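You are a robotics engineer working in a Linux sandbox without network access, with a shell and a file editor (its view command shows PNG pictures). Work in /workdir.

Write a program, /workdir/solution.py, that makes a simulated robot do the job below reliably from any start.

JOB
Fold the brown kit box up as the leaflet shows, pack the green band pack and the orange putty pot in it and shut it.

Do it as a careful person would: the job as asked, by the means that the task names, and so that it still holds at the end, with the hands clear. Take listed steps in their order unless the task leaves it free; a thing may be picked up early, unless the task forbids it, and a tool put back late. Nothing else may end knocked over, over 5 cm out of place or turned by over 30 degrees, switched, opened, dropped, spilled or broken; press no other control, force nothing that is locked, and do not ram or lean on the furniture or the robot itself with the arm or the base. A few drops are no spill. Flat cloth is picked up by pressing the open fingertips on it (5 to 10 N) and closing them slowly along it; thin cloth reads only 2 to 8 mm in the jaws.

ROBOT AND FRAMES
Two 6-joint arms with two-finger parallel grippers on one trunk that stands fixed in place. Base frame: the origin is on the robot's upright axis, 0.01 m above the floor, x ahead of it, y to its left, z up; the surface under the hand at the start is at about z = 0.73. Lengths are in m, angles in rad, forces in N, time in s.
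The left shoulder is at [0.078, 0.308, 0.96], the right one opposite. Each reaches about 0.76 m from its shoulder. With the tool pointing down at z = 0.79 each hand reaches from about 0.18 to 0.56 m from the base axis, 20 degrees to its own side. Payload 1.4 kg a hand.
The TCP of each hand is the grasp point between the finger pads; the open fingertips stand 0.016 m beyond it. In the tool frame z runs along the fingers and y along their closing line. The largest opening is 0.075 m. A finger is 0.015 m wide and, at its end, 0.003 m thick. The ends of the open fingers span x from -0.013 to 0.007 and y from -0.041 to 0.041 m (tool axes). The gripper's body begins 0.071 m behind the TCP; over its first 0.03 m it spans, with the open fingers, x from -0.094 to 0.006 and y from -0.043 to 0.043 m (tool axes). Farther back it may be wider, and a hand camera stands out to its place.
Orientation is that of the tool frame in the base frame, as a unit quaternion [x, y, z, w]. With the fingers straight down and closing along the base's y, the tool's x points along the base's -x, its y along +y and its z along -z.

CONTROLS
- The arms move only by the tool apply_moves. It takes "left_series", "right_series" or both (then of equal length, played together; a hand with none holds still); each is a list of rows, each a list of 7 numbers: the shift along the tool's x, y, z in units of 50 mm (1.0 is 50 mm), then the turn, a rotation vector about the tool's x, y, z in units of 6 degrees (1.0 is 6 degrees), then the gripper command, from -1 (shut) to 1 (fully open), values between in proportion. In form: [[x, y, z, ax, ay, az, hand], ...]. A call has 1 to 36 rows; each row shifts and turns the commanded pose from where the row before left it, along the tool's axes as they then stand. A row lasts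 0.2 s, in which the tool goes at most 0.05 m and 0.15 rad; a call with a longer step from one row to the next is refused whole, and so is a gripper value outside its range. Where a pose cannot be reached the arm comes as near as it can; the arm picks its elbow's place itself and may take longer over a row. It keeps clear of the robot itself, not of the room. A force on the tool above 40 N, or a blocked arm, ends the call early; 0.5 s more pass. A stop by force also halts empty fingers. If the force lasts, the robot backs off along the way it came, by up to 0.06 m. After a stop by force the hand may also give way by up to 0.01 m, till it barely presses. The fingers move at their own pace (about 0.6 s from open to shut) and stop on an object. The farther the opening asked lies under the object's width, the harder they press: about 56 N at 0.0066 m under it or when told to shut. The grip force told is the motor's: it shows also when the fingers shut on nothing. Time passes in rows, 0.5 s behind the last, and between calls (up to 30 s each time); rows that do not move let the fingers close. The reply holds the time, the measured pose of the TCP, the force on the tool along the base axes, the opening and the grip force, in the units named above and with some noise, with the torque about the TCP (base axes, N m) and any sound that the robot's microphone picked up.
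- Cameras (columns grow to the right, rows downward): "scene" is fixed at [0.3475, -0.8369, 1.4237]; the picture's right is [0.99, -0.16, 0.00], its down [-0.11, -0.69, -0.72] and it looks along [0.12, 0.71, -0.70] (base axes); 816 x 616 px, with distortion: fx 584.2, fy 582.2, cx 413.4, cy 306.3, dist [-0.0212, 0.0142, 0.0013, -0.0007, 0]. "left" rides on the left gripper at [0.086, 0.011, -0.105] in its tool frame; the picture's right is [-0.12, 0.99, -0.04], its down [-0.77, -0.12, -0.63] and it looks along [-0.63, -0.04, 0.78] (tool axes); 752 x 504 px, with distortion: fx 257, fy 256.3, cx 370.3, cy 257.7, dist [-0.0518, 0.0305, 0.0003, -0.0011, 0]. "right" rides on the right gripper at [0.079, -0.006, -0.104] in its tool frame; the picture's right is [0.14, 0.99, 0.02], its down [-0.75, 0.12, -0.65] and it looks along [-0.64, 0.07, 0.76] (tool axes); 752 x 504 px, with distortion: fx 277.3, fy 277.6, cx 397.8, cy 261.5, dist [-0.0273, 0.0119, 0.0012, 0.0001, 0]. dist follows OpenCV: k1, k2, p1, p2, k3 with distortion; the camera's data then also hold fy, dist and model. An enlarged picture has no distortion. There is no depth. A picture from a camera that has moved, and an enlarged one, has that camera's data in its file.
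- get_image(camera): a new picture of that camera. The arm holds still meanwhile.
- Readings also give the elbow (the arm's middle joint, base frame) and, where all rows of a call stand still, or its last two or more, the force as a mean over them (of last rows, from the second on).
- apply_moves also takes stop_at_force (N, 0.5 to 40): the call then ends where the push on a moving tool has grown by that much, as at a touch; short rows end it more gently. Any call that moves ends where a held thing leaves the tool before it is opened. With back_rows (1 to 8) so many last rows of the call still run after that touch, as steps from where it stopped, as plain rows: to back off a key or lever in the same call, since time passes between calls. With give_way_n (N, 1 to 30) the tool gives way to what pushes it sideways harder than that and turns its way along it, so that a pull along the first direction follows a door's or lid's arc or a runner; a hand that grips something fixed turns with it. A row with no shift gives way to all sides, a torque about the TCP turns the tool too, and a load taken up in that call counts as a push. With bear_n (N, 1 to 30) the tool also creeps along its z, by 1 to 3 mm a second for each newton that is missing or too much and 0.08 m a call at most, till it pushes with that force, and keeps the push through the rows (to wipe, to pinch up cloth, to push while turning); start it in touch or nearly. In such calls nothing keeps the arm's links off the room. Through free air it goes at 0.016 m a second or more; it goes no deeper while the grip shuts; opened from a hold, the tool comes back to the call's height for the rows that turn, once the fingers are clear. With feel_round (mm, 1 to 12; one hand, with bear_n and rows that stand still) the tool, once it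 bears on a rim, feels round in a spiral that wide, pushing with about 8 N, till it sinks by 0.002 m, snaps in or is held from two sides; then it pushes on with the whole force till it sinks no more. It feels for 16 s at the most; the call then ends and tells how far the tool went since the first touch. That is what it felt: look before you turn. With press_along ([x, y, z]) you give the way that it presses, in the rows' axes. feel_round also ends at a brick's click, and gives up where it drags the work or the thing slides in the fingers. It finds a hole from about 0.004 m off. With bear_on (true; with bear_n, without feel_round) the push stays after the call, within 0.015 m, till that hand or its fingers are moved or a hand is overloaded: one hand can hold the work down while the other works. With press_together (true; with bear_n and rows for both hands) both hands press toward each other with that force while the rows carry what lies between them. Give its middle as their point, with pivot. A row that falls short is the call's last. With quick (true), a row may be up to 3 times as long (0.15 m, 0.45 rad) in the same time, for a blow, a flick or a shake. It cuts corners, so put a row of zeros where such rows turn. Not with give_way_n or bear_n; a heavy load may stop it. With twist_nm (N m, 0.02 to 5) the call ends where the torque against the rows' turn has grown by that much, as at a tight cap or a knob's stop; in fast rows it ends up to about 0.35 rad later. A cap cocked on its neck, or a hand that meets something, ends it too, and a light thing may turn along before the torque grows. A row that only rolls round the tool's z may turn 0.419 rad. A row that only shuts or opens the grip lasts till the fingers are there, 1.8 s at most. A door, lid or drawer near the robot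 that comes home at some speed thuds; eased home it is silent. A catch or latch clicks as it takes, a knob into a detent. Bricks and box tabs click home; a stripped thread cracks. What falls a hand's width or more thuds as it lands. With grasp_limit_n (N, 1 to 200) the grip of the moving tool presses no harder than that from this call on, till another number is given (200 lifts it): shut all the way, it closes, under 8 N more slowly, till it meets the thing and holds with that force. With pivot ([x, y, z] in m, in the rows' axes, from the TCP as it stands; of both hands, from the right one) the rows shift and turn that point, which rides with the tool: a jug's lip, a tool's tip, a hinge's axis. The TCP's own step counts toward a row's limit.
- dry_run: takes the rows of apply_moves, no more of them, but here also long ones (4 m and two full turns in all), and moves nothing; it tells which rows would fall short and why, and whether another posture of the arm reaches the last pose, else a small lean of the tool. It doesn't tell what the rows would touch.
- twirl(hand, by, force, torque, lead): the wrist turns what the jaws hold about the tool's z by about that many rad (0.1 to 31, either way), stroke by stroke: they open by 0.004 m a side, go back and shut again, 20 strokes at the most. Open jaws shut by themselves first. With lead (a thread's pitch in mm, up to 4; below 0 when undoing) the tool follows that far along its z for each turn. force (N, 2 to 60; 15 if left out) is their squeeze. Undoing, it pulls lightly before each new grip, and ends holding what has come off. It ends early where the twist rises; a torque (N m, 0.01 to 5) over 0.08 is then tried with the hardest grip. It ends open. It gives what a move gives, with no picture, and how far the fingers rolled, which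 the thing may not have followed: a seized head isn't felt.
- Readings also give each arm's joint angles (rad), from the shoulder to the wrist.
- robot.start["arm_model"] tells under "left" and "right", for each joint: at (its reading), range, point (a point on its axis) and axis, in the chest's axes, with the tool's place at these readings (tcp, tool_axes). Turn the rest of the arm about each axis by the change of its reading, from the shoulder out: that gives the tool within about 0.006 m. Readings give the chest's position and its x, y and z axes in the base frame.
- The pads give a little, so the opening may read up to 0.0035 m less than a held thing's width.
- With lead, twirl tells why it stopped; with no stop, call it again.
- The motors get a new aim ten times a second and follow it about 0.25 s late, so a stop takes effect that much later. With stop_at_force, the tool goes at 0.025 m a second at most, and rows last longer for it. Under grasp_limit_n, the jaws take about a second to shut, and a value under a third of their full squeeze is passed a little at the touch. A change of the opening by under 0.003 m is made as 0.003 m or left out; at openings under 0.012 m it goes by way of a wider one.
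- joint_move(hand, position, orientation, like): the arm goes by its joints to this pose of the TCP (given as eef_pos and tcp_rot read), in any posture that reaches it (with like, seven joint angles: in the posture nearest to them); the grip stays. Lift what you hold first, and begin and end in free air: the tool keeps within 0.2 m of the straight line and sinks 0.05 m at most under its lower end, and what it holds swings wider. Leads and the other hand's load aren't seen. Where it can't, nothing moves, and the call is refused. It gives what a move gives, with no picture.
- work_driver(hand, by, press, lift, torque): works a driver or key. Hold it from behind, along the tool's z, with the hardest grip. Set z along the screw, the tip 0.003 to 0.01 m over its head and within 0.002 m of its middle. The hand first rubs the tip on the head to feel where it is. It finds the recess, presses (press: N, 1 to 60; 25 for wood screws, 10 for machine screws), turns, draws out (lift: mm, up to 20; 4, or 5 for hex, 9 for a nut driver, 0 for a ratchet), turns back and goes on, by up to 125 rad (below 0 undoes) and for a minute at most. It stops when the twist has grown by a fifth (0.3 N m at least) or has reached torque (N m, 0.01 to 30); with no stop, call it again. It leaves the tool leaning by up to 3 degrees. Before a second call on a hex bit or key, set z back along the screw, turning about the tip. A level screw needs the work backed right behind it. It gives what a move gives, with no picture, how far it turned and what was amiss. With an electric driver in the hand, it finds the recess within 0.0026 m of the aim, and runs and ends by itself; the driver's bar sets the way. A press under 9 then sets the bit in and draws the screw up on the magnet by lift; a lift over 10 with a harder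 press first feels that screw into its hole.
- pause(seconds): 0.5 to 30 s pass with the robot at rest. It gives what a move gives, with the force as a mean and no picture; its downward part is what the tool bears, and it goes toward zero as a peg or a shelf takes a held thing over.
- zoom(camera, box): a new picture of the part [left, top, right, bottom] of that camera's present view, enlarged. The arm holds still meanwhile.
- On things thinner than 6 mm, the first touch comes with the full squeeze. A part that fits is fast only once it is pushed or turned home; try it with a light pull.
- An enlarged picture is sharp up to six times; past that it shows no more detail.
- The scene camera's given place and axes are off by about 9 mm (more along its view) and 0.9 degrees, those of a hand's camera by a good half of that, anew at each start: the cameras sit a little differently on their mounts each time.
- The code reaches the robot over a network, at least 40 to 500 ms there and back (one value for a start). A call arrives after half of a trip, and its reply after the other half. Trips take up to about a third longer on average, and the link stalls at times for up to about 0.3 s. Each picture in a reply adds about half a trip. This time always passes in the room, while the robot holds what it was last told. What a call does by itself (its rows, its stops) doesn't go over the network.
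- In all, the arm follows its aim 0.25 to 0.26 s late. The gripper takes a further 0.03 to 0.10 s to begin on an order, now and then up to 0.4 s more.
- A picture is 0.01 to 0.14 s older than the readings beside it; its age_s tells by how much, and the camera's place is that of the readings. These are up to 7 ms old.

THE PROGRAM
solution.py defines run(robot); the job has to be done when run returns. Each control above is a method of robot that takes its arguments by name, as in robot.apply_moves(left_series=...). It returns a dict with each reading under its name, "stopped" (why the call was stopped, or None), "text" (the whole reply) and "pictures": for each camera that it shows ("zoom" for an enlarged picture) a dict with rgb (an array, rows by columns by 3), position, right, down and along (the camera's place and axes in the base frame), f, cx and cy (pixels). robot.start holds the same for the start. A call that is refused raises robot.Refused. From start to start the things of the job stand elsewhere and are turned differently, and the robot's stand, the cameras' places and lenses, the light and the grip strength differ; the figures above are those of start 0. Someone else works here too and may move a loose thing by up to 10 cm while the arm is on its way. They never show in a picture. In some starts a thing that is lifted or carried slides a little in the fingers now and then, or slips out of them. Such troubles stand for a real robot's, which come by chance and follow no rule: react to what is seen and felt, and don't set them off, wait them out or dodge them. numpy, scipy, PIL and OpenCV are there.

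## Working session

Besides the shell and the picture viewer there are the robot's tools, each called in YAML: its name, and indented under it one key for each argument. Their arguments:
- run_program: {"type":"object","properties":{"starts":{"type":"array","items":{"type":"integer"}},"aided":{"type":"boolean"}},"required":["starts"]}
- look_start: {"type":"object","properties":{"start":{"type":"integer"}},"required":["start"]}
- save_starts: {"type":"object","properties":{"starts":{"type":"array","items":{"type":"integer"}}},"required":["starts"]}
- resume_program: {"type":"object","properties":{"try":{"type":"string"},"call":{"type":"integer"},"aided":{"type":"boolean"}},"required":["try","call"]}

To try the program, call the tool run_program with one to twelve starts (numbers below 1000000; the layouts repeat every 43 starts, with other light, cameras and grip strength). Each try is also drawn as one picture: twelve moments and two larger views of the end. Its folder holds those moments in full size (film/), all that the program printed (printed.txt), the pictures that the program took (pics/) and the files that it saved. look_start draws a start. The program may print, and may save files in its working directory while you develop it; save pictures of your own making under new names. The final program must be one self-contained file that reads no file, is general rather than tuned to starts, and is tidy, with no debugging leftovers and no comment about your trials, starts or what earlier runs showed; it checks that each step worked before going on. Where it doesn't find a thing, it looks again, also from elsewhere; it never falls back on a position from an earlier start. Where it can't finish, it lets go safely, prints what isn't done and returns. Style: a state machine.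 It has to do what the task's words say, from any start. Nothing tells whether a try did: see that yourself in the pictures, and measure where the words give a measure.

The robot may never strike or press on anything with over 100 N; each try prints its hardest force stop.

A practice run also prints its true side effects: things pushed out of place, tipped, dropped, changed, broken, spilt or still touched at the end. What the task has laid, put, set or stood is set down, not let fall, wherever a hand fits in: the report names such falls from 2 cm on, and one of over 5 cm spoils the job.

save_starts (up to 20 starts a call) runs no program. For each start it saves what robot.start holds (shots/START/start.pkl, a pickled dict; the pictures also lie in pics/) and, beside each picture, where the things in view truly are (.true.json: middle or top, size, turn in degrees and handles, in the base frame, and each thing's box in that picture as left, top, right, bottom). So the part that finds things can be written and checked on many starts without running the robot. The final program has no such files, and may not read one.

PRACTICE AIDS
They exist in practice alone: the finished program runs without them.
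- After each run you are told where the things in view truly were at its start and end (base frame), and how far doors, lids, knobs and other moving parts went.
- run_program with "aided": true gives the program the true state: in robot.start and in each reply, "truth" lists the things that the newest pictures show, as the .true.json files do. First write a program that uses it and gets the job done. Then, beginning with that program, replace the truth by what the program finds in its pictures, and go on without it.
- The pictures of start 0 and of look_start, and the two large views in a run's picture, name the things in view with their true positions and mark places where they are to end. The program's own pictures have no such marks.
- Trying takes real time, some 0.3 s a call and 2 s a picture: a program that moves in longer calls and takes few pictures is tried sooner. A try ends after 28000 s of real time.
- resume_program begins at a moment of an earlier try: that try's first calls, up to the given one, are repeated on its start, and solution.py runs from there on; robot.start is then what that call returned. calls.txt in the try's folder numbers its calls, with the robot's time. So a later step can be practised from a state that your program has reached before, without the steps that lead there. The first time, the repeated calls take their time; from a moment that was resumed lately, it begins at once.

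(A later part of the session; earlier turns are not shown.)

```bash
cd /workdir && cat src/a_geom.py src/b_box.py src/c_belief.py
```

```text
import collections
import contextlib
import copy
import functools
import itertools
import math

import cv2
import numpy as np
from scipy.optimize import least_squares
from scipy.spatial.transform import Rotation

# ----------------------------------------------------------------------------
# Geometry
# ----------------------------------------------------------------------------

MM = 0.001
X, Y, Z = np.eye(3)
IDENTITY = np.eye(4)


def frame(rot=None, pos=(0, 0, 0)):
    out = IDENTITY.copy()
    if rot is not None:
        out[:3, :3] = rot
    out[:3, 3] = pos
    return out


def rodrigues(vec):
    return cv2.Rodrigues(np.asarray(vec, float))[0]


def rotvec(rot):
    return Rotation.from_matrix(rot).as_rotvec()


def spin(axis, degrees):
    return rodrigues(np.asarray(axis, float) * np.radians(degrees))


def cross(a, b):
    return a[..., [1, 2, 0]] * b[..., [2, 0, 1]] - a[..., [2, 0, 1]] * b[..., [1, 2, 0]]


def pivot(point, axis):
    """The constant, cosine and sine terms of a turn about an axis through a point."""
    full, quarter, half = (frame(rot, point - rot @ point) for rot in (spin(axis, a) for a in (0, 90, 180)))
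    return np.stack([full + half, full - half, 2 * quarter - full - half], -1) / 2


def turned(terms, radians):
    return terms @ (1.0, math.cos(radians), math.sin(radians))


def inverse(pose):
    return frame(pose[:3, :3].T, -pose[:3, :3].T @ pose[:3, 3])


def apply(pose, points):
    return np.asarray(points, float) @ pose[:3, :3].T + pose[:3, 3]


def unit(vec):
    return vec / (np.linalg.norm(vec, axis=-1, keepdims=True) + 1e-12)


def heading(degrees):
    return np.array([np.cos(np.radians(degrees)), np.sin(np.radians(degrees)), 0.0])


def shifted(pose, way):
    return frame(pose[:3, :3], pose[:3, 3] + way)


def blend(a, b, share):
    rot = a[:3, :3] @ rodrigues(rotvec(a[:3, :3].T @ b[:3, :3]) * share)
    return frame(rot, a[:3, 3] + (b[:3, 3] - a[:3, 3]) * share)


# ----------------------------------------------------------------------------
# The arms
# ----------------------------------------------------------------------------

HANDS = ("left", "right")
DOWN = np.diag([-1.0, 1.0, -1.0])
TIP = np.array([0.001, 0.0, 0.016])
SHOULDER = {"left": np.array([0.06, 0.3, 0.96]), "right": np.array([0.06, -0.3, 0.96])}
JOINT_POINTS = np.array([[0, 0, 0], [0.02, 0, 0], [0.02, 0, 0.264], [0.265, 0, 0.324],
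                         [0.339, 0, 0.324], [0.339, 0, 0.324]])
JOINT_AXES = np.array([Z, Y, Y, Y, Z, X])
JOINT_PIVOTS = [pivot(*joint) for joint in zip(JOINT_POINTS, JOINT_AXES)]
JOINT_LOW = np.array([-2.58, -1.536, -1.0, -1.536, -1.536, -2.059])
JOINT_HIGH = np.array([2.58, 2.059, 1.483, 1.536, 1.536, 2.059])
JOINT_USUAL = np.array([0, 0.5, 0.2, 0.7, 0, 0])
TOOL_AT_ZERO = frame(np.array([-Z, Y, X]).T, (0.5053, 0, 0.28))
WRIST = np.array([-0.044, 0, -0.1663])


def attitude(yaw, lean_to=0.0, lean=0.0):
    """Fingers down and turned by yaw, then the hand leant towards the heading lean_to."""
    return spin(heading(lean_to + 90), lean) @ spin(Z, yaw) @ DOWN


def tip_pose(point, rot, tip=TIP):
    return frame(rot, np.asarray(point, float) - rot @ tip)


def lowest_tip(rot, y=0.0):
    """The point across a fingertip's flat end that meets the table first."""
    return np.array([0.0015 - 0.0055 * np.clip(rot[2, 0] * 20, -1, 1), y, TIP[2]])


def link_frames(hand, joints):
    out, pose = [], frame(None, SHOULDER[hand])
    for terms, angle in zip(JOINT_PIVOTS, joints):
        pose = pose @ turned(terms, angle)
        out.append(pose)
    return np.array(out)


def joint_lines(links):
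    """A point on each joint's axis, and its direction."""
    points, axes = (np.einsum("nij,nj->ni", links[:, :3, :3], v) for v in (JOINT_POINTS, JOINT_AXES))
    return points + links[:, :3, 3], axes


def forward(hand, joints):
    return link_frames(hand, joints)[-1] @ TOOL_AT_ZERO


def solve_joints(hand, pose):
    """The joint angles for a tool pose, and by how much the arm could stretch further."""
    wrist = apply(pose, WRIST) - SHOULDER[hand]
    yaw = np.arctan2(wrist[1], wrist[0])
    rot = rodrigues(-yaw * Z) @ pose[:3, :3] @ TOOL_AT_ZERO[:3, :3].T
    pitch = np.arctan2(-rot[2, 0], rot[0, 0])
    swing = np.arcsin(np.clip(rot[1, 0], -1, 1))
    roll = np.arctan2(-rot[1, 2], rot[1, 1])
    out = np.hypot(*wrist[:2]) - 0.02 - 0.074 * np.cos(pitch)
    up = wrist[2] + 0.074 * np.sin(pitch)
    upper, fore, span = 0.264, np.hypot(0.245, 0.06), np.hypot(out, up)
    cosine = (span ** 2 - upper ** 2 - fore ** 2) / (2 * upper * fore)
    bend = np.arccos(np.clip(cosine, -1, 1))
    shoulder = np.arctan2(out, up) - np.arctan2(fore * np.sin(bend), upper + fore * np.cos(bend))
    elbow = bend - np.arctan2(0.245, 0.06)
    joints = np.array([yaw, shoulder, elbow, pitch - shoulder - elbow, swing, roll])
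    return joints, upper + fore - 0.004 - span


def within_reach(hand, pose):
    joints, stretch = solve_joints(hand, pose)
    allowed = np.clip(joints, JOINT_LOW + 0.02, JOINT_HIGH - 0.02)
    return pose if stretch > 0 and (allowed == joints).all() else forward(hand, allowed)


def block(xs, ys, zs):
    return np.array([(x, y, z) for x in xs for y in ys for z in zs], float)


@functools.lru_cache(200)
def hand_parts(gap):
    """Convex pieces of a hand in its tool frame: the fingers from their tips, body and camera."""
    levels = [(16, -4, 3), (-9, -27, 7.5), (-33, -50, 17), (-54, -92, 22), (-63, -92, 22)]
    parts = [np.vstack([block((back, 7), (0, sign * thick), (z,)) * MM + sign * gap / 2 * Y
                        for z, back, thick in pair])
             for pair in zip(levels, levels[1:]) for sign in (-1, 1)]
    parts.append(block((-94, 7), (-45, 45), (-63, -88)) * MM)
    for first in (0, 45):
        parts.append(np.array([heading(a) * 30 + (-44, 0, z)
                               for a in range(first, 360, 90) for z in (-88, -195)]) * MM)
    parts.append(block((-20, 80), (-12, 12), (-112, -126)) * MM)
    parts.append(np.array([(x, y, z) for y in (-22, 22) for x, z in
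                           ((70, -116), (91, -95), (112, -116), (91, -137))]) * MM)
    return np.array(parts)


LINK_PARTS = [(1, block((-15, 55), (-35, 35), (20, 300)) * MM),
              (2, block((-15, 90), (-45, 45), (230, 355)) * MM),
              (2, block((60, 295), (-30, 30), (295, 353)) * MM),
              (3, block((237, 345), (-35, 35), (296, 375)) * MM),
              (3, block((309, 369), (-30, 30), (355, 415)) * MM)]
LINK_MASSES = [(1, 1.5, (0.02, 0, 0.13)), (2, 1.0, (0.14, 0, 0.32)), (3, 0.47, (0.32, 0, 0.38)),
               (4, 0.4, (0.34, 0, 0.33)), (5, 0.6, (0.42, 0, 0.32))]


def arm_parts(hand, pose, gap, joints=None):
    links = link_frames(hand, solve_joints(hand, pose)[0] if joints is None else joints)
    return np.concatenate([apply(pose, hand_parts(gap)), [apply(links[i], p) for i, p in LINK_PARTS]])


def weight_torques(hand, joints):
    links = link_frames(hand, joints)
    points, axes = joint_lines(links)
    torques = np.zeros(6)
    for index, mass, centre in LINK_MASSES:
        lever = apply(links[index], centre) - points
        moment = 9.8 * mass * (lever[:, 0] * axes[:, 1] - lever[:, 1] * axes[:, 0])
        torques[:index + 1] += moment[:index + 1]
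    return torques


PLATFORM = ((-0.1, 0.185), (-0.46, 0.46), (0.845, 0.895))
JOINT_STIFFNESS = np.array([290.0, 290, 270, 9.2, 9.2, 9.2])


def pressing(hand, pose, force, point=TIP):
    """The command under which the soft arm, held at this pose, pushes with this force."""
    joints = solve_joints(hand, pose)[0]
    links = link_frames(hand, joints)
    points, axes = joint_lines(links)
    torques = cross(axes, apply(pose, point) - points) @ force
    return forward(hand, joints + torques / JOINT_STIFFNESS) @ inverse(links[-1] @ TOOL_AT_ZERO) @ pose


# ----------------------------------------------------------------------------
# The box: origin in the middle of its floor, y to the front wall, x to the far side
# ----------------------------------------------------------------------------

HALF_CARD = 1.5 * MM


class Panel:
    """A stiff panel of the blank: its hinge and its outline, in mm, as the blank lies flat."""

    def __init__(self, parent, hinge, outward, outline):
        self.parent = parent
        self.outward = np.asarray(outward, float)
        self.hinge = self.outward * hinge * MM
        self.axis = np.cross(self.outward, Z)
        points = np.array([(x, y, 0.0) for x, y in outline]) * MM
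        area = np.cross(points, np.roll(points, -1, 0))[:, 2].sum()
        self.outline = points if area > 0 else points[::-1]
        self.length = ((points - self.hinge) @ self.outward).max()
        self.slab = block(*zip(points.min(0) - HALF_CARD * Z, points.max(0) + HALF_CARD * Z))
        self.hinge = self.hinge + self.axis * (self.slab.mean(0) @ self.axis)
        self.pivot = pivot(self.hinge, self.axis)

    def spot(self, out, along=0.0, up=0.0):
        """The point so far out from the hinge's middle, along the hinge and above the card's middle."""
        return self.hinge + out * self.outward + along * self.axis + up * Z


def make_panels():
    def mirrored(half):
        return half + [(-x, y) for x, y in half[::-1]]

    def flipped(points, sx, sy=1):
        return [(sx * x, sy * y) for x, y in points]

    side = [(91.5, -78), (143.2, -78), (143.2, 78), (91.5, 78)]
    ear = [(94.6, 78), (141.5, 78), (141.5, 117), (131.4, 137), (94.6, 137)]
    wing = [(87.2, -140.7), (93.3, -140.9), (103.5, -147.5), (116, -161), (124.6, -174.7),
            (132.5, -190), (132.5, -263.5), (87.2, -281.5)]
    panels = {
        "floor": Panel(None, 0, Y, mirrored([(91.5, -81.5), (91.5, 81.5)])),
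        "front": Panel("floor", 81.5, Y, mirrored([(91.3, 81.5), (91.3, 134.5)])),
        "rim": Panel("front", 134.5, Y, mirrored([(87.6, 134.5), (87.6, 141.4)])),
        "inner": Panel("rim", 141.4, Y, mirrored([(87.6, 141.4), (84.5, 189.8)])),
        "back": Panel("floor", 81.5, -Y, mirrored([(91.3, -81.5), (91.3, -134.6)])),
        "lid": Panel("back", 134.6, -Y, mirrored([(87.2, -134.6), (87.2, -287.3)])),
        "flap": Panel("lid", 287.3, -Y, mirrored([(83.3, -287.3), (71.3, -333)])),
    }
    for name, sx in (("near", -1), ("far", 1)):
        panels[name] = Panel("floor", 91.5, sx * X, flipped(side, sx))
        panels[name + " front ear"] = Panel(name, 78, Y, flipped(ear, sx))
        panels[name + " back ear"] = Panel(name, 78, -Y, flipped(ear, sx, -1))
        panels[name + " wing"] = Panel("lid", 87.2, sx * X, flipped(wing, sx))
    return panels


PANELS = make_panels()
HINGES = [name for name in PANELS if name != "floor"]


def panel_frame(name, angles):
    """The move from a panel's place in the flat blank to its folded place."""
    if name == "floor":
        return IDENTITY
    panel = PANELS[name]
    return panel_frame(panel.parent, angles) @ turned(panel.pivot, math.radians(angles.get(name, 0.0)))


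def panel_frames(angles):
    return {name: panel_frame(name, angles) for name in PANELS}


# ----------------------------------------------------------------------------
# What the robot believes: errors of arms and cameras, the box's place and its folds
# ----------------------------------------------------------------------------

def twist(values):
    return frame(rodrigues(values[3:]), values[:3])


def twist_columns(rot, point):
    """Base-frame twists of unit shifts along, and turns about, the axes rot through point."""
    out = np.zeros((6, 6))
    out[:3, :3] = out[3:, 3:] = rot
    out[:3, 3:] = np.cross(point, rot.T).T
    return out


class Belief:
    """One Gaussian over all that is not read exactly."""

    def __init__(self, start):
        links = np.tile([0.001] * 3 + [0.005] * 3, (6, 1))
        links[:, 3:] += JOINT_AXES * np.array([0.012, 0.035, 0.04, 0.04, 0.02, 0.05])[:, None]
        links[0, :3] = 0.002
        spreads = {"box": [0.1, 0.1, 0.015, 0.001, 0.001, 1.0],
                   "angles": [0.3] * len(HINGES),
                   "scene": [0.006, 0.006, 0.015, 0.012, 0.012, 0.012]}
        self.mount = {}
        for hand in HANDS:
            spreads[hand + " links"] = links.ravel()
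            spreads[hand + " sag"] = [1e-5, 0.002, 0.004, 0.008, 0.008, 1e-5]
            spreads[hand + " gain"] = [0.008, 0.012, 0.015, 0.012, 0.012, 0.008]
            spreads[hand] = [0.004, 0.004, 0.009, 0.008, 0.008, 0.008]
            model = start["arm_model"][hand]
            tool = frame(nearest_rotation(model["tool_axes"]), start[hand + "_eef_pos"])
            self.mount[hand] = inverse(tool) @ View(hand, start["pictures"][hand]).read
        self.part, at = {}, 0
        for name, values in spreads.items():
            self.part[name] = np.arange(at, at + len(values))
            at += len(values)
        self.mean = np.zeros(at)
        self.cov = np.diag(np.concatenate(list(spreads.values())) ** 2)

    def values(self, name):
        return self.mean[self.part[name]]

    @property
    def box(self):
        x, y, z, roll, pitch, yaw = self.values("box")
        return frame(rodrigues([roll, pitch, 0]) @ rodrigues(yaw * Z), (x, y, z))

    @property
    def yaw(self):
        return np.degrees(self.values("box")[5])

    @property
    def angles(self):
        return dict(zip(HINGES, self.values("angles")))

    def index(self, hinge):
        return self.part["angles"][HINGES.index(hinge)]

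    def doubt(self, hinge):
        return np.sqrt(self.cov[self.index(hinge), self.index(hinge)])

    def forget(self, index, value, spread):
        self.mean[index] = value
        self.cov[index, :] = self.cov[:, index] = 0
        self.cov[index, index] = spread ** 2

    def expect(self, hinge, degrees, spread):
        self.forget(self.index(hinge), degrees, spread)

    def expect_box(self, x, y, yaw, spread, turn):
        self.forget(0, x, spread)
        self.forget(1, y, spread)
        self.forget(5, np.radians(yaw), np.radians(turn))

    def loosen_box(self, spread, turn):
        self.expect_box(*self.box[:2, 3], self.yaw, spread, turn)

    def links(self, hand, read):
        """The true link frames when the tool is read at this pose."""
        joints = solve_joints(hand, read)[0]
        joints = (joints + self.values(hand + " sag") * weight_torques(hand, joints)
                  + self.values(hand + " gain") * (joints - JOINT_USUAL))
        errors = self.values(hand + " links").reshape(6, 6)
        out, pose = [], frame(None, SHOULDER[hand])
        for point, axis, angle, error in zip(JOINT_POINTS, JOINT_AXES, joints, errors):
            rot = rodrigues(error[3:]) @ rodrigues(axis * angle)
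            pose = pose @ frame(rot, point + error[:3] - rot @ point)
            out.append(pose)
        return out

    def true_pose(self, hand, read):
        solved = forward(hand, solve_joints(hand, read)[0])
        return self.links(hand, read)[-1] @ TOOL_AT_ZERO @ inverse(solved) @ read

    def read_pose(self, hand, true):
        """The reading at which the tool truly has this pose."""
        read = true
        for _ in range(3):
            read = read @ inverse(self.true_pose(hand, read)) @ true
        return read

    def tool_slopes(self, hand, read):
        """The tool's base-frame twist per unit of each unknown."""
        slopes = np.zeros((6, len(self.mean)))
        columns = [twist_columns(link[:3, :3], apply(link, point))
                   for link, point in zip(self.links(hand, read), JOINT_POINTS)]
        slopes[:, self.part[hand + " links"]] = np.hstack(columns)
        about_axes = np.array([c[:, 3:] @ a for c, a in zip(columns, JOINT_AXES)]).T
        joints = solve_joints(hand, read)[0]
        slopes[:, self.part[hand + " sag"]] = about_axes * weight_torques(hand, joints)
        slopes[:, self.part[hand + " gain"]] = about_axes * (joints - JOINT_USUAL)
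        return slopes

    def camera(self, view):
        """A view's true camera pose, and its base-frame twist per unit of each unknown."""
        if view.name == "scene":
            pose, slopes = view.read, np.zeros((6, len(self.mean)))
        else:
            read = view.read @ inverse(self.mount[view.name])
            pose = self.true_pose(view.name, read) @ self.mount[view.name]
            slopes = self.tool_slopes(view.name, read)
        pose = pose @ twist(self.values(view.name))
        slopes[:, self.part[view.name]] = twist_columns(pose[:3, :3], pose[:3, 3])
        return pose, slopes

    def measure(self, slopes, misses, noise):
        slopes = np.atleast_2d(slopes)
        spread = slopes @ self.cov @ slopes.T + np.eye(len(slopes)) * noise ** 2
        gain = self.cov @ slopes.T @ np.linalg.inv(spread)
        self.mean = self.mean + gain @ np.atleast_1d(misses)
        self.cov = self.cov - gain @ spread @ gain.T


# ----------------------------------------------------------------------------
# Pictures
# ----------------------------------------------------------------------------

def nearest_rotation(axes):
    left, _, right = np.linalg.svd(np.array(axes, float).T)
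    return left @ right


class View:
    """A picture with its camera's data."""

    def __init__(self, name, picture):
        self.name = name
        self.rgb = np.asarray(picture["rgb"])
        self.size = np.array(self.rgb.shape[1::-1])
        self.read = frame(nearest_rotation([picture[k] for k in ("right", "down", "along")]),
                          picture["position"])
        self.focal = np.array([picture["f"], picture.get("fy", picture["f"])])
        self.centre = np.array([picture["cx"], picture["cy"]])
        self.dist = np.array(picture.get("dist", np.zeros(5)), float)
        self.smooth = cv2.GaussianBlur(self.rgb.astype(np.float32), (0, 0), 0.8) + 8
        self.hidden = np.zeros(self.rgb.shape[:2], np.uint8)

    def contrast(self):
        """The steepness of the brightness, beyond what grain and soft shading give round about."""
        grey = np.log(self.smooth.mean(2) + 10)
        steep = np.hypot(*np.gradient(grey))
        usual = cv2.medianBlur(np.minimum(steep * 2000, 255).astype(np.uint8), 21) / np.float32(2000)
        return cv2.GaussianBlur(steep, (0, 0), 0.7) / (2 * usual + 0.012)

    def pixels(self, points):
        """Pixels of points given in the camera's frame."""
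        xy = np.clip(points[..., :2] / np.maximum(points[..., 2:], 1e-3), -50, 50)
        x, y = xy[..., 0], xy[..., 1]
        r2 = np.minimum(x * x + y * y, 4.0)
        k1, k2, p1, p2, k3 = self.dist
        gain = 1 + r2 * (k1 + r2 * (k2 + r2 * k3))
        bent = np.stack([x * gain + 2 * p1 * x * y + p2 * (r2 + 2 * x * x),
                         y * gain + p1 * (r2 + 2 * y * y) + 2 * p2 * x * y], -1)
        return bent * self.focal + self.centre

    def inside(self, pixels, border=3):
        return ((pixels > border) & (pixels < self.size - 1 - border)).all(-1)

    def hide(self, parts):
        """Marks the pixels covered by convex parts, given in the camera's frame."""
        for part in parts:
            shares = np.linspace(0, 1, 5)[:, None, None, None]
            points = (part[:, None] * shares + part[None] * (1 - shares)).reshape(-1, 3)
            points = points[points[:, 2] > 0.02]
            if len(points) > 3:
                hull = cv2.convexHull(self.pixels(points).astype(np.int32))
                cv2.fillConvexPoly(self.hidden, hull, 1)
        self.hidden = cv2.dilate(self.hidden, np.ones((9, 9), np.uint8))


def sample(image, pixels):
    flat = np.clip(pixels.reshape(-1, pixels.shape[-2], 2), -9, 9999).astype(np.float32)
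    values = cv2.remap(image, flat, None, cv2.INTER_LINEAR, borderMode=cv2.BORDER_REPLICATE)
    return values.reshape(pixels.shape[:-1] + image.shape[2:])


def find_fingertips(belief, hand, views):
    """Corrects a hand camera's mount by where it sees its own open fingertips."""
    view = views[0]
    grey = np.median([v.smooth[..., :2].mean(2) / np.percentile(v.smooth[..., :2], 70)
                      for v in views], 0).astype(np.float32)
    corners = np.array([[6.3, -39, 15.4], [6.3, 39, 15.4]]) * MM

    def project(points, change=np.zeros(6)):
        mount = belief.mount[hand] @ twist(belief.values(hand) + change)
        return view.pixels(apply(inverse(mount), points))

    found = []
    for corner in corners:
        at = project(corner)
        up = unit(at - project(corner - 0.01 * Z + np.sign(corner[1]) * 0.001 * Y))
        across = np.array([-up[1], up[0]])
        steps = np.arange(-45, 45, 0.25)
        patch = sample(grey, at - steps[:, None, None] * up + steps[None, :, None] * across)
        limit = (np.percentile(patch[-100:], 8) + np.percentile(patch[:100], 30)) / 2
        labels = cv2.connectedComponents((patch < limit).astype(np.uint8))[1]
        counts = np.bincount(labels[-20:].ravel())[1:]
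        if not counts.any():
            return False
        rows, columns = np.nonzero(labels == 1 + counts.argmax())
        top = rows.min()
        if top == 0:
            return False
        found.append(at - steps[top] * up + steps[columns[rows < top + 8]].mean() * across)
    prior = belief.mean.copy(), belief.cov.copy()
    for _ in range(3):
        slopes = np.zeros((4, len(belief.mean)))
        slopes[:, belief.part[hand]] = np.array(
            [(project(corners, d * 1e-5) - project(corners)).ravel() * 1e5 for d in np.eye(6)]).T
        misses = (np.array(found) - project(corners)).ravel() + slopes @ (belief.mean - prior[0])
        belief.mean, belief.cov = prior
        belief.measure(slopes, misses, 0.5)
    return True
```

```bash
cd /workdir && cat src/d_fit.py src/e_room.py src/f_rig.py
```

```text
# ----------------------------------------------------------------------------
# Fitting the folded box to pictures
# ----------------------------------------------------------------------------

def edge_samples():
    """Points along the panels' edges: panel, place, outward normal, and which hinge it is."""
    rows = []
    for number, (name, panel) in enumerate(PANELS.items()):
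        for a, b in zip(panel.outline, np.roll(panel.outline, -1, 0)):
            count = int(np.linalg.norm(b - a) / (4 * MM))
            normal = np.cross(unit(b - a), Z)
            if count < 3 or (name != "floor" and normal @ panel.outward < -0.999):
                continue
            hinges = [i for i, child in enumerate(PANELS.values())
                      if child.parent == name and normal @ child.outward > 0.999]
            for share in (np.arange(count) + 0.5) / count:
                point = a + (b - a) * share
                if name == "inner" and normal[1] > 0.9 and 33 * MM < abs(point[0]) < 66 * MM:
                    point = point + 3 * MM * Y
                rows.append((number, point, normal, hinges[0] if hinges else 0))
    for x in np.r_[-65:-33:2.5, 35:67:2.5]:
        rows.append((0, np.array([x, 74.3, 0]) * MM, Y, -1))
    return [np.array(column) for column in zip(*rows)]


EDGE_PANEL, EDGE_POINT, EDGE_NORMAL, EDGE_HINGE = edge_samples()


def carried_by():
    """Which hinges (columns) move which panel (rows)."""
    table = np.zeros((len(PANELS), len(HINGES)))
    for row, name in enumerate(PANELS):
        while name != "floor":
            table[row, HINGES.index(name)] = 1
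            name = PANELS[name].parent
    return table


CARRIED = carried_by()


def card_depths(frames, rays, margin):
    """For each panel and ray from the camera: at which multiple of the ray it is hit, or inf."""
    depths = np.full((len(frames), len(rays)), np.inf)
    for number, (pose, panel) in enumerate(zip(frames, PANELS.values())):
        eye, local = inverse(pose)[:3, 3], rays @ pose[:3, :3]
        normals = np.cross(unit(np.roll(panel.outline, -1, 0) - panel.outline), Z)
        limits = np.r_[(normals * panel.outline).sum(1) + margin, HALF_CARD, HALF_CARD]
        normals = np.vstack([normals, Z, -Z])
        rate = local @ normals.T + 1e-12
        reach = (limits - normals @ eye) / rate
        enter = np.where(rate < 0, reach, 0).max(1)
        hit = enter < np.where(rate > 0, reach, np.inf).min(1)
        depths[number, hit] = enter[hit]
    return depths


class Sketch:
    """The edges of the box that a view should show."""

    def __init__(self, view, box_in_camera, angles):
        self.frames = np.array([box_in_camera @ f for f in panel_frames(angles).values()])
        rot = self.frames[EDGE_PANEL, :3, :3]
        points = np.einsum("nij,nj->ni", rot, EDGE_POINT) + self.frames[EDGE_PANEL, :3, 3]
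        outward, face = np.einsum("nij,nj->ni", rot, EDGE_NORMAL), rot[:, :, 2]
        along = np.cross(face, outward)
        side = unit(np.cross(along, points))
        side *= np.sign((side * outward).sum(1) + 1e-12)[:, None]
        cut, slot = EDGE_HINGE == 0, EDGE_HINGE < 0
        lift = (side * face).sum(1)
        offset = np.where(cut[:, None], face * np.sign(lift)[:, None], side) * HALF_CARD
        scale = view.focal[0] / np.maximum(points[:, 2], 0.01)
        own = np.arange(len(PANELS))[:, None]
        own = (own == EDGE_PANEL) | ((own == EDGE_HINGE) & (EDGE_HINGE > 0))
        covered = np.where(own, np.inf, card_depths(self.frames, points, MM)).min(0)
        covered = (1 - covered) * np.linalg.norm(points, axis=1) > 3 * MM
        beyond = points + offset + side * (3 / scale + MM)[:, None]
        free = np.isinf(card_depths(self.frames, beyond, 0).min(0))
        free &= np.isinf(card_depths(self.frames, beyond + side * 3 * MM, 0).min(0))
        towards = -face * np.sign((face * points).sum(1))[:, None] * HALF_CARD
        child = self.frames[np.maximum(EDGE_HINGE, 0), :3, 2]
        corner = (face + child) / np.maximum(1 + (face * child).sum(1), 0.7)[:, None]
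        inner = (face * points).sum(1) < 0
        both = inner == ((child * points).sum(1) < 0)
        crease = np.where(inner[:, None], corner, -unit(corner)) * HALF_CARD
        offset = np.where(((EDGE_HINGE > 0) & both)[:, None], crease, offset)
        offset = np.where(slot[:, None], towards, offset)
        points = points + offset
        pixels = view.pixels(points)
        tangent = view.pixels(points + along * MM) - pixels
        normal = unit(tangent[:, ::-1] * [1, -1])
        normal *= np.sign(((view.pixels(points + side * MM) - pixels) * normal).sum(1))[:, None]
        other = np.where(slot[:, None], points + outward * 2.2 * MM, points - 2 * offset)
        width = np.abs(((view.pixels(other) - pixels) * normal).sum(1))
        bend = np.abs(np.r_[0, list(angles.values())])[np.maximum(EDGE_HINGE, 0)]
        keep = ~covered & (points[:, 2] > 0.03) & view.inside(pixels, 5)
        keep &= (np.abs(points[:, :2]).max(1) < 1.7 * points[:, 2]) & (cut | slot | (bend > 30))
        keep &= sample(view.hidden, pixels) == 0
        self.points, self.pixels, self.normal = points[keep], pixels[keep], normal[keep]
        self.panel, self.free, self.slot = EDGE_PANEL[keep], (free & ~slot)[keep], slot[keep]
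        self.crease = (EDGE_HINGE > 0)[keep]
        self.width = np.where(slot | (cut & ((outward * points).sum(1) < 0)), width, 0)[keep]
        self.scale = scale[keep]
        self.weight = np.minimum(np.linalg.norm(tangent, axis=1)[keep], 1.0)


def edge_strength(view, sketch, reach):
    """How much the picture looks like each sketched edge, at steps of a pixel across it."""
    steps = np.arange(-reach, reach + 1)[None, :, None]

    def across(image, shift):
        shift = np.reshape(shift, (-1, 1, 1))
        return sample(image, sketch.pixels[:, None] + sketch.normal[:, None] * (steps + shift))

    within, before, after, beyond = (across(view.smooth, shift) for shift in (-3 - sketch.width, -1, 1, 3))
    cooler = np.log(within[..., 0] / within[..., 2] * beyond[..., 2] / beyond[..., 0])
    rise = (after - before)[..., 2] / beyond[..., 2] * (beyond[..., 2] > 1.1 * within[..., 2])
    contrast = np.mean([across(view.contrast, -share * sketch.width) for share in (0, 0.5, 1)], 0)
    contrast = 0.5 * np.tanh(np.maximum(contrast - 0.5, 0))
    on_dark = 0.5 * contrast * (beyond[..., 2] < within[..., 2])
    return np.where(sketch.free[:, None], np.maximum(3 * rise, on_dark) * (cooler > 0.15), contrast * (np.abs(cooler) < 0.2))


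def fit_box(belief, views, rounds=8):
    """Updates the belief from pictures; gives the found and the sketched lengths of outline and of inner edges."""
    size = len(belief.mean)
    play = np.tile([0.0004] * 3 + [0.003] * 3, len(views))
    prior = np.r_[belief.mean, np.zeros(len(play))]
    cov = np.zeros((len(prior),) * 2)
    cov[:size, :size], cov[size:, size:] = belief.cov, np.diag(play ** 2)
    scales = np.sqrt(np.diag(cov))
    stiffness = np.linalg.inv(cov / np.outer(scales, scales)) / np.outer(scales, scales)
    state = prior.copy()
    for turn in range(rounds):
        parts, lengths = [], np.zeros((2, 2))
        for number, view in enumerate(views):
            own = size + 6 * number + np.arange(6)
            camera, camera_slopes = belief.camera(view)
            camera = camera @ twist(state[own])
            sketch = Sketch(view, inverse(camera) @ belief.box, belief.angles)
            if len(sketch.points) < 10:
                continue
            pull = np.stack([((view.pixels(sketch.points + d * 1e-5) - sketch.pixels)
                              * sketch.normal).sum(1) * 1e5 for d in np.eye(3)], 1) @ camera[:3, :3].T
            wrench = np.c_[pull, np.cross(apply(camera, sketch.points), pull)]
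            slopes = np.zeros((len(pull), len(state)))
            slopes[:, :size] = -wrench @ camera_slopes
            slopes[:, own] = -wrench @ twist_columns(camera[:3, :3], camera[:3, 3])
            slopes[:, belief.part["box"]] = wrench @ twist_columns(np.eye(3), belief.box[:3, 3])
            hinges = np.array([twist_columns(f[:3, :3], apply(f, PANELS[n].hinge))[:, 3:] @ PANELS[n].axis
                               for n, f in zip(HINGES, camera @ sketch.frames[1:])]).T
            slopes[:, belief.part["angles"]] = np.radians(wrench @ hinges) * CARRIED[sketch.panel]
            spread = np.sqrt(((slopes @ cov) * slopes).sum(1))
            spread = np.minimum(spread, 20) * 0.55 ** turn + 0.4 + 0.3 * MM * sketch.scale
            reach = int(min(2.5 * spread.max(), 50)) + 2
            strength = edge_strength(view, sketch, reach)
            steps = np.arange(-reach, reach + 1)
            liked = strength * np.exp(-0.5 * (steps / (2 * spread[:, None] + 1)) ** 2)
            peak = (strength[:, 1:-1] >= strength[:, :-2]) & (strength[:, 1:-1] >= strength[:, 2:])
            best, rows = (liked[:, 1:-1] * peak).argmax(1) + 1, np.arange(len(pull))
            low, top, high = (strength[rows, best + k] for k in (-1, 0, 1))
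            miss = steps[best] + np.clip((low - high) / np.minimum(2 * (low - 2 * top + high), -1e-6), -1, 1)
            noise = (1.0 + 0.9 * MM * sketch.scale) * np.where(sketch.free, 1, 1.5 + sketch.crease)
            trust = np.clip((top - 0.1) / 0.3, 0, 1) * sketch.weight / noise ** 2
            parts.append((slopes, miss, trust, spread))
            met = (top > 0.15) & (np.abs(miss) < 1 + MM * sketch.scale)
            lengths += [[sketch.weight[kind & met].sum(), sketch.weight[kind].sum()] for kind in (sketch.free, ~sketch.free)]
            view.debug = sketch, miss, top, met
        if not parts:
            return lengths
        slopes, miss, trust, spread = (np.concatenate(p) for p in zip(*parts))
        change = np.zeros(len(state))
        for slack in (3, 2, 1.4):
            weight = trust / (1 + ((miss - slopes @ change) / (slack * spread)) ** 2) ** 2
            normal = stiffness + slopes.T @ (slopes * weight[:, None])
            change = np.linalg.solve(normal, slopes.T @ (weight * miss) + stiffness @ (prior - state))
        state = state + change
        belief.mean = state[:size].copy()
    posterior = np.linalg.inv(normal * np.outer(scales, scales)) * np.outer(scales, scales)
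    belief.cov = (posterior + posterior.T)[:size, :size] / 2
    return lengths


def search_folds(belief, views, folds):
    """Fits the box for several guesses of how far the expected folds have come.

    Gives the best one's score, the share of its edges that was found, and its belief.
    """
    before, fits = belief.angles, []
    change = sum(abs(angle - before[name]) for name, angle in folds.items())
    for share in np.linspace(0, 1.4, int(change / 9) + 3) if folds else [1]:
        guess = copy.deepcopy(belief)
        for name, angle in folds.items():
            guess.expect(name, before[name] + share * (angle - before[name]), 7)
        found, sketched = fit_box(guess, views).T
        score = (2 * found - sketched) @ (2, 1) - 2 * abs(share - 1)
        fits.append((score, found @ (2, 1) / (sketched @ (2, 1) + 20), guess))
    best = max(fits, key=lambda fit: fit[0])
    for score, _, rival in fits:
        for name in folds:
            if score > best[0] - 5 and abs(rival.angles[name] - best[2].angles[name]) > 10:
                best[2].expect(name, best[2].angles[name], 10)
    return best


# ----------------------------------------------------------------------------
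# Room to move
# ----------------------------------------------------------------------------

DIRECTIONS = np.array([heading(137.5 * i) * np.sqrt(1 - z * z) + z * Z
                       for i, z in enumerate(np.linspace(0.005, 0.995, 90))] + [X, Y, Z])
AMPLE, ENOUGH, TIGHT, HOPELESS = 20 * MM, 3 * MM, -4.5 * MM, -60 * MM
ARM_CLEARANCE = 14 * MM
FINGER_PARTS = 6
CHANCE = np.random.default_rng(0)


class Trouble(Exception):
    """A step did not work."""


class NoRoom(Trouble):
    """A step cannot be made where things now stand."""


def extents(parts, directions):
    along = parts.transpose(1, 0, 2).astype(np.float32) @ directions
    return along.min(0), along.max(0)


def distances(these, those):
    """The gaps between two sets of convex pieces that are given by their extents."""
    return np.maximum(these[0][:, None] - those[1], those[0] - these[1][:, None]).max(2)


class Space:
    """What one arm has to keep clear of: the box, and convex pieces with the distances to be kept."""

    def __init__(self, hand, offsets, box, angles, pieces, touching):
        self.hand, self.offsets, self.box, self.angles, self.touching = hand, offsets, box, angles, touching
        faces = [unit(np.cross(piece[1] - piece[0], Z)) for piece, _ in pieces if np.ptp(piece[:, :2]) > 1]
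        self.directions = np.vstack([DIRECTIONS, box[:3, :2].T, *faces]).T.astype(np.float32)
        self.pieces = np.concatenate([extents(piece[None], self.directions) for piece, _ in pieces], 1)
        self.needs = np.array([np.broadcast_to(need, 2) for _, need in pieces]).T
        self.load = np.zeros((0, 8, 3))
        self.folded = functools.lru_cache(50)(self.fold)

    def fold(self, changes):
        """The extents of all pieces with the box so folded, and the distances that each arm part keeps."""
        frames = panel_frames({**self.angles, **dict(changes)})
        slabs = np.array([apply(self.box @ frames[name], panel.slab) for name, panel in PANELS.items()])
        fingers = [-1 if name in self.touching or pose[2, 2] > 0.99 > 100 * pose[2, 3] else 5 * MM
                   for name, pose in frames.items()]
        needs = np.c_[[fingers, [4 * MM] * len(PANELS)], self.needs]
        others = len(hand_parts(0.0)) + len(LINK_PARTS) + len(self.load) - FINGER_PARTS
        return (np.concatenate([extents(slabs, self.directions), self.pieces], 1),
                np.repeat(needs, (FINGER_PARTS, others), 0))

    def reach(self, pose):
        """The joints for a pose, and their margins to the limits, counted like distances."""
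        joints, stretch = solve_joints(self.hand, pose)
        both = np.array([joints, joints + self.offsets])
        margins = np.minimum(both - JOINT_LOW, JOINT_HIGH - both).min(0)
        return joints, np.append(margins * 0.1, stretch) - 5 * MM

    def rooms(self, pose, gap, angles=()):
        """The spare distances of the arm at this pose: to its limits, to the table and to each piece."""
        joints, margins = self.reach(pose)
        parts = np.concatenate([arm_parts(self.hand, pose, round(gap, 3), joints), apply(pose, self.load)])
        pieces, needs = self.folded(tuple(dict(angles).items()))
        self.last = distances(extents(parts, self.directions), pieces) - needs
        return np.r_[margins, parts[4:, :, 2].min() - self.box[2, 3] - 6 * MM, self.last.min(0)]

    def room(self, pose, gap):
        return self.rooms(pose, gap).min()

    def sweep(self, corners):
        """The poses along straight lines in joint space."""
        for a, b in zip(corners, corners[1:]):
< truncated lines 282-287 >
...""Poses that lead through free air from start to goal."""
        def joints(pose):
            return solve_joints(self.hand, pose)[0]

        ends = joints(start), joints(goal)
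        ends_room = [min(self.room(pose, gap), 10 * MM) - 3 * MM for pose in (start, goal)]

        def shortfall(pose):
            return min(10 * MM, *(room + 0.1 * np.linalg.norm(pose[:3, 3] - end[:3, 3])
                                  for room, end in zip(ends_room, (start, goal)))) - self.room(pose, gap)

        def detours():
            yield []
            for height in (0.03, 0.06, 0.1, 0.15):
                over = [joints(shifted(pose, height * Z)) for pose in (start, goal)]
                yield from (over[:1], over[1:], over)
            for spread in np.linspace(0.1, 0.6, 400):
                share = CHANCE.random()
                yield [end + (PARKED[self.hand] - end) * share * CHANCE.random(6) + CHANCE.normal(0, spread / 2, 6)
                       for end in ends]

        for detour in detours():
            corners = [ends[0], *detour, ends[1]]
            if all(shortfall(pose) <= 0 for pose in self.sweep(corners)):
                return list(self.sweep(corners))[:-1] + [goal]
        raise Trouble("the %s arm finds no free way" % self.hand)


PARKED = {"left": np.array([0.7, -0.05, 0.2, 1.2, 0.0, 0.0]),
          "right": np.array([-0.7, -0.05, 0.2, 1.2, 0.0, 0.0])}


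class Option:
    """One way to use a hand: a plan that is made from numbers between bounds, and the room that it has.

    The plan's stands are the space, pose, opening and folds at which it needs room, and any command
    that goes beyond the pose.
    """

    def __init__(self, family, shares):
        make, bounds, stands = self.family = family
        self.shares = np.clip(shares, 0, 1)
        self.plan = make(*(low + share * (high - low) for (low, high), share in zip(bounds, self.shares)))
        self.poses, rooms = [], [self.plan.spare]
        for space, pose, gap, angles, *commands in stands(self.plan):
            rooms += [space.rooms(pose, gap, angles)] + [space.reach(c)[1] + 4 * MM for c in commands]
            self.poses += [(p, round(gap, 3)) for p in (pose, *commands)]
        self.rooms = np.concatenate(rooms)

    def extents(self):
        parts = np.concatenate([arm_parts(self.plan.hand, *pose) for pose in self.poses])
        return extents(parts, DIRECTIONS.T.astype(np.float32))


class Team:
    """An option for one hand, or one for each hand."""

    def __init__(self, options, pair_cost=None):
        self.options, self.pair_cost = options, pair_cost
        self.plans = [option.plan for option in options]
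        self.shares = np.concatenate([option.shares for option in options])
        rooms, costs = [option.rooms for option in options], [plan.cost for plan in self.plans]
        if len(options) == 2:
            apart = distances(*(option.extents for option in options)).min(1)
            rooms.append(apart.reshape(len(options[0].poses), -1).min(1) - ARM_CLEARANCE)
            costs.append(pair_cost(*self.plans) if pair_cost else 0)
        rooms = np.concatenate(rooms)
        self.room = rooms.min()
        self.misfit = np.r_[0.08 * np.maximum(1 - rooms / AMPLE, 0) ** 2, np.sqrt(np.add(costs, MM))]
        self.cost = self.misfit @ self.misfit

    def changed(self, change):
        changes = np.split(change, [len(self.options[0].shares)])
        return Team([Option(option.family, option.shares + part) if part.any() else option
                     for option, part in zip(self.options, changes)], self.pair_cost)

    def improved(self, steps):
        """The team after some damped Gauss-Newton steps."""
        if not steps or not len(self.shares):
            return self
        nudges = np.where(self.shares < 0.5, 0.01, -0.01)
        slopes = np.array([self.changed(nudge).misfit - self.misfit for nudge in np.diag(nudges)]).T / nudges
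        slopes[:, (self.shares % 1 == 0) & (self.misfit @ slopes * nudges > 0)] = 0
        for damping in (1, 8, 60, 400):
            normal = slopes.T @ slopes + damping * self.cost * np.eye(len(nudges))
            better = self.changed(-np.linalg.solve(normal, self.misfit @ slopes))
            if better.cost < 0.99 * self.cost:
                return better.improved(steps - 1)
        return self


def cheapest(teams, count):
    return sorted(teams, key=lambda team: team.cost)[:count]


def best_teams(firsts, seconds=(), pair_cost=None):
    """Searches families of options, for one hand or for two, for the most room at the least cost."""
    def draw(families, count, kept, steps):
        for family in families:
            drawn = CHANCE.normal(0.5, 0.3, (count if family[1] else 1, len(family[1])))
            for team in cheapest([Team([Option(family, shares)]) for shares in drawn], kept):
                if team.room > HOPELESS:
                    yield team.improved(steps)

    teams = list(draw(firsts, 8, 2, 1))
    if seconds:
        teams = [Team(first.options + second.options, pair_cost) for second in draw(seconds, 120, 12, 1)
                 for first in teams if first.plans[0].hand != second.plans[0].hand]
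    for kept, steps in ((10, 1), (4, 3), (2, 10)):
        teams = [team.improved(steps) for team in cheapest(teams, kept)]
    return teams


def roomiest(*search):
    """The plans of the best team that has room."""
    teams = []
    for _ in range(3):
        teams = cheapest(teams + best_teams(*search), 1)
        if teams and teams[0].room > ENOUGH:
            break
    log('roomiest', *(teams and (round(teams[0].room * 1000, 1), round(teams[0].cost * 1000), *teams[0].plans, *[why(o) for o in teams[0].options if teams[0].room < 0])))
    if not teams or teams[0].room < TIGHT:
        raise NoRoom("the hands have no room for the next step")
    return teams[0].plans


# ----------------------------------------------------------------------------
# Moving and looking
# ----------------------------------------------------------------------------

OPEN, SHUT = 0.075, 0.0
GUARD = 22
OTHER = {"left": "right", "right": "left"}


class Rig:
    """Drives the robot in true base-frame poses, and keeps the belief up to date."""

    def __init__(self, robot):
        self.robot = robot
        self.reply = robot.start
        self.belief = Belief(robot.start)
        self.scene = View("scene", robot.start["pictures"]["scene"])
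        self.command = {hand: self.read(hand) for hand in HANDS}
        self.opening = {hand: self.gap(hand) for hand in HANDS}
        self.heard = ""
        self.obstacles = {}
        self.hold = None
        self.expected = {}

    def call(self, control, **arguments):
        reply = getattr(self.robot, control)(**arguments)
        if "left_eef_pos" in reply:
            self.reply = reply
            self.heard += reply["text"].lower()
        return reply

    def read(self, hand):
        return frame(Rotation.from_quat(self.reply[hand + "_tcp_rot"]).as_matrix(),
                     self.reply[hand + "_eef_pos"])

    def gap(self, hand):
        return self.reply[hand + "_finger_gap"]

    def pose(self, hand):
        return self.belief.true_pose(hand, self.read(hand))

    def aim(self, hand):
        return self.belief.true_pose(hand, self.command[hand])

    def lag(self, hand):
        """How far the fingertips are from where they are told to be."""
        return apply(self.read(hand), TIP) - apply(self.command[hand], TIP)

    def rows(self, goals, step):
        """Cuts goals into rows: for each hand its read pose and opening."""
        now, rows = {hand: (self.command[hand], self.opening[hand]) for hand in goals[0]}, []
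        for goal in goals:
            ends, count = dict(now), 1
            for hand, end in goal.items():
                pose, opening = now[hand]
                if np.isscalar(end):
                    now[hand] = ends[hand] = pose, end
                    continue
                end, wanted = end if isinstance(end, tuple) else (end, opening)
                ends[hand] = within_reach(hand, self.belief.read_pose(hand, end)), wanted
                way = inverse(pose) @ ends[hand][0]
                turn = np.linalg.norm(rotvec(way[:3, :3])) / min(0.145, 12 * step)
                count = max(count, int(max(np.linalg.norm(way[:3, 3]) / step, turn,
                                           abs(wanted - opening) / step)) + 1)
            rows += [{hand: (blend(pose, ends[hand][0], share), opening + (ends[hand][1] - opening) * share)
                      for hand, (pose, opening) in now.items()} for share in np.arange(1, count + 1) / count]
            now = ends
        return rows

    def move_together(self, goals, step=0.045, **options):
        """Takes the hands through goals; each gives a hand a pose, an opening, or both."""
        rows = self.rows(goals, step)
        for first in range(0, len(rows), 36):
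            series = {hand + "_series": [] for hand in goals[0]}
            for row in rows[first:first + 36]:
                for hand, (pose, opening) in row.items():
                    way = inverse(self.command[hand]) @ pose
                    series[hand + "_series"].append([float(v) for v in (
                        *(way[:3, 3] / 0.05), *(np.degrees(rotvec(way[:3, :3])) / 6),
                        np.clip(2 * opening / OPEN - 1, -1, 1))])
                    self.command[hand], self.opening[hand] = pose, opening
            reply = self.call("apply_moves", **series, **options)
            if reply["stopped"] or "out of reach" in reply["text"]:
                self.command.update({hand: self.read(hand) for hand in goals[0]})
                raise Trouble("a move was cut short")

    def move(self, hand, path, step=0.045, **options):
        self.move_together([{hand: goal} for goal in path], step, **options)

    @property
    def table(self):
        return self.belief.box[2, 3] - HALF_CARD

    def space(self, hand, touching=(), alone=False, box=None):
        """The space for an arm: beside the other one as it stands, or alone."""
        other = OTHER[hand]
        pieces = [(block(*PLATFORM), 10 * MM), *((piece, 0) for piece in self.obstacles.values())]
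        if not alone:
            pieces += [(part, ARM_CLEARANCE) for part in arm_parts(other, self.pose(other), self.gap(other))]
        offsets = solve_joints(hand, self.read(hand))[0] - solve_joints(hand, self.pose(hand))[0]
        return Space(hand, offsets, self.belief.box if box is None else box, self.belief.angles, pieces, touching)

    def travel(self, hand, goal, gap):
        route = self.space(hand).route(self.aim(hand), goal, gap)
        self.opening[hand] = gap
        self.move(hand, route, grasp_limit_n=200)

    def park(self, hand):
        goal = forward(hand, PARKED[hand])
        if np.abs(self.aim(hand) - goal).max() > 0.02:
            self.travel(hand, goal, self.opening[hand])

    def settle(self, hand, pose, step=0.015):
        """Goes to a pose in free air and makes up for the arm's lag; gives the amount made up."""
        self.move(hand, [pose], step, stop_at_force=GUARD)
        trim = -0.7 * np.clip(self.lag(hand), -4 * MM, 4 * MM)
        self.move(hand, [shifted(pose, trim)], step)
        return trim

    def bearing(self, hand):
        return self.reply[hand + "_ft_force"][2]

    def land(self, hand, pose):
        """Lowers the fingertips at this pose till they touch."""
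        trim = self.settle(hand, shifted(pose, 6 * MM * Z)) * [1, 1, 0]
        for depth in np.arange(1, 14, 1.7) * MM:
            self.move(hand, [shifted(pose, trim - depth * Z)], 0.004)
            if self.bearing(hand) > (6 if self.lag(hand)[2] > 3 * MM else 8):
                self.where(hand)
                return
        raise Trouble("the fingertips met nothing")

    def felt_height(self, hand, tip, height):
        """Takes in that this point of the tool touches at this height in the box's frame."""
        point = apply(self.pose(hand), tip)
        slopes = np.r_[Z, np.cross(point, Z)] @ self.belief.tool_slopes(hand, self.read(hand))
        slopes[self.belief.part["box"]] -= np.r_[Z, np.cross(point - self.belief.box[:3, 3], Z)]
        miss = height - apply(inverse(self.belief.box), point)[2] - 0.07 * MM * self.bearing(hand)
        log('felt', round(miss * 1000, 1))
        if abs(miss) > 7 * MM:
            raise Trouble("the fingertips came down on something else")
        self.belief.measure(slopes, miss, 0.4 * MM)

    def picture(self, name):
        """A hand camera's picture, or the scene camera's enlarged round the box; arms masked."""
        if name == "scene":
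            frames = panel_frames(self.belief.angles)
            corners = np.vstack([apply(frames[n], panel.outline) for n, panel in PANELS.items()])
            camera = self.belief.camera(self.scene)[0]
            pixels = self.scene.pixels(apply(inverse(camera) @ self.belief.box, corners))
            low = np.clip(pixels.min(0) - 35, 0, self.scene.size - 60)
            high = np.clip(pixels.max(0) + 35, 60, self.scene.size)
            reply = self.call("zoom", camera=name, box=[int(v) for v in (*low, *high)])
            view = View(name, reply["pictures"]["zoom"])
        else:
            view = View(name, self.call("get_image", camera=name)["pictures"][name])
        self.mask_robot(view)
        return view

    def mask_robot(self, view):
        parts = [block(*PLATFORM)]
        for hand in HANDS:
            links, own = self.belief.links(hand, self.read(hand)), hand_parts(self.gap(hand))
            parts += [apply(self.pose(hand), p) for p in (own[:-2] if hand == view.name else own)]
            parts += [apply(links[index], p) for index, p in LINK_PARTS]
        to_camera = inverse(self.belief.camera(view)[0])
        view.hide([apply(to_camera, part) for part in parts])

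    def overview(self):
        view = View("scene", self.call("get_image", camera="scene")["pictures"]["scene"])
        self.mask_robot(view)
        return view

    def look(self, *names):
        """Brings the belief up to date, with the folds that the last stroke is expected to have left."""
        self.take_in([self.picture(name) for name in names], self.expected)

    def take_in(self, views, folds):
        """Fits the box to these views; where it is not as believed, searches the table for it."""
        score, share, found = search_folds(self.belief, views, folds)
        if share < 0.6:
            moved = copy.deepcopy(self.belief)
            locate_box(moved, [*views, self.overview()], np.arange(-48, 49, 3))
            score, share, found = max((score, share, found), search_folds(moved, views, folds), key=lambda fit: fit[0])
        report(self.belief, views, folds, share, found)
        if share < 0.45:
            raise Trouble("the box does not look as expected")
        self.belief.mean, self.belief.cov, self.expected = found.mean, found.cov, {}
```

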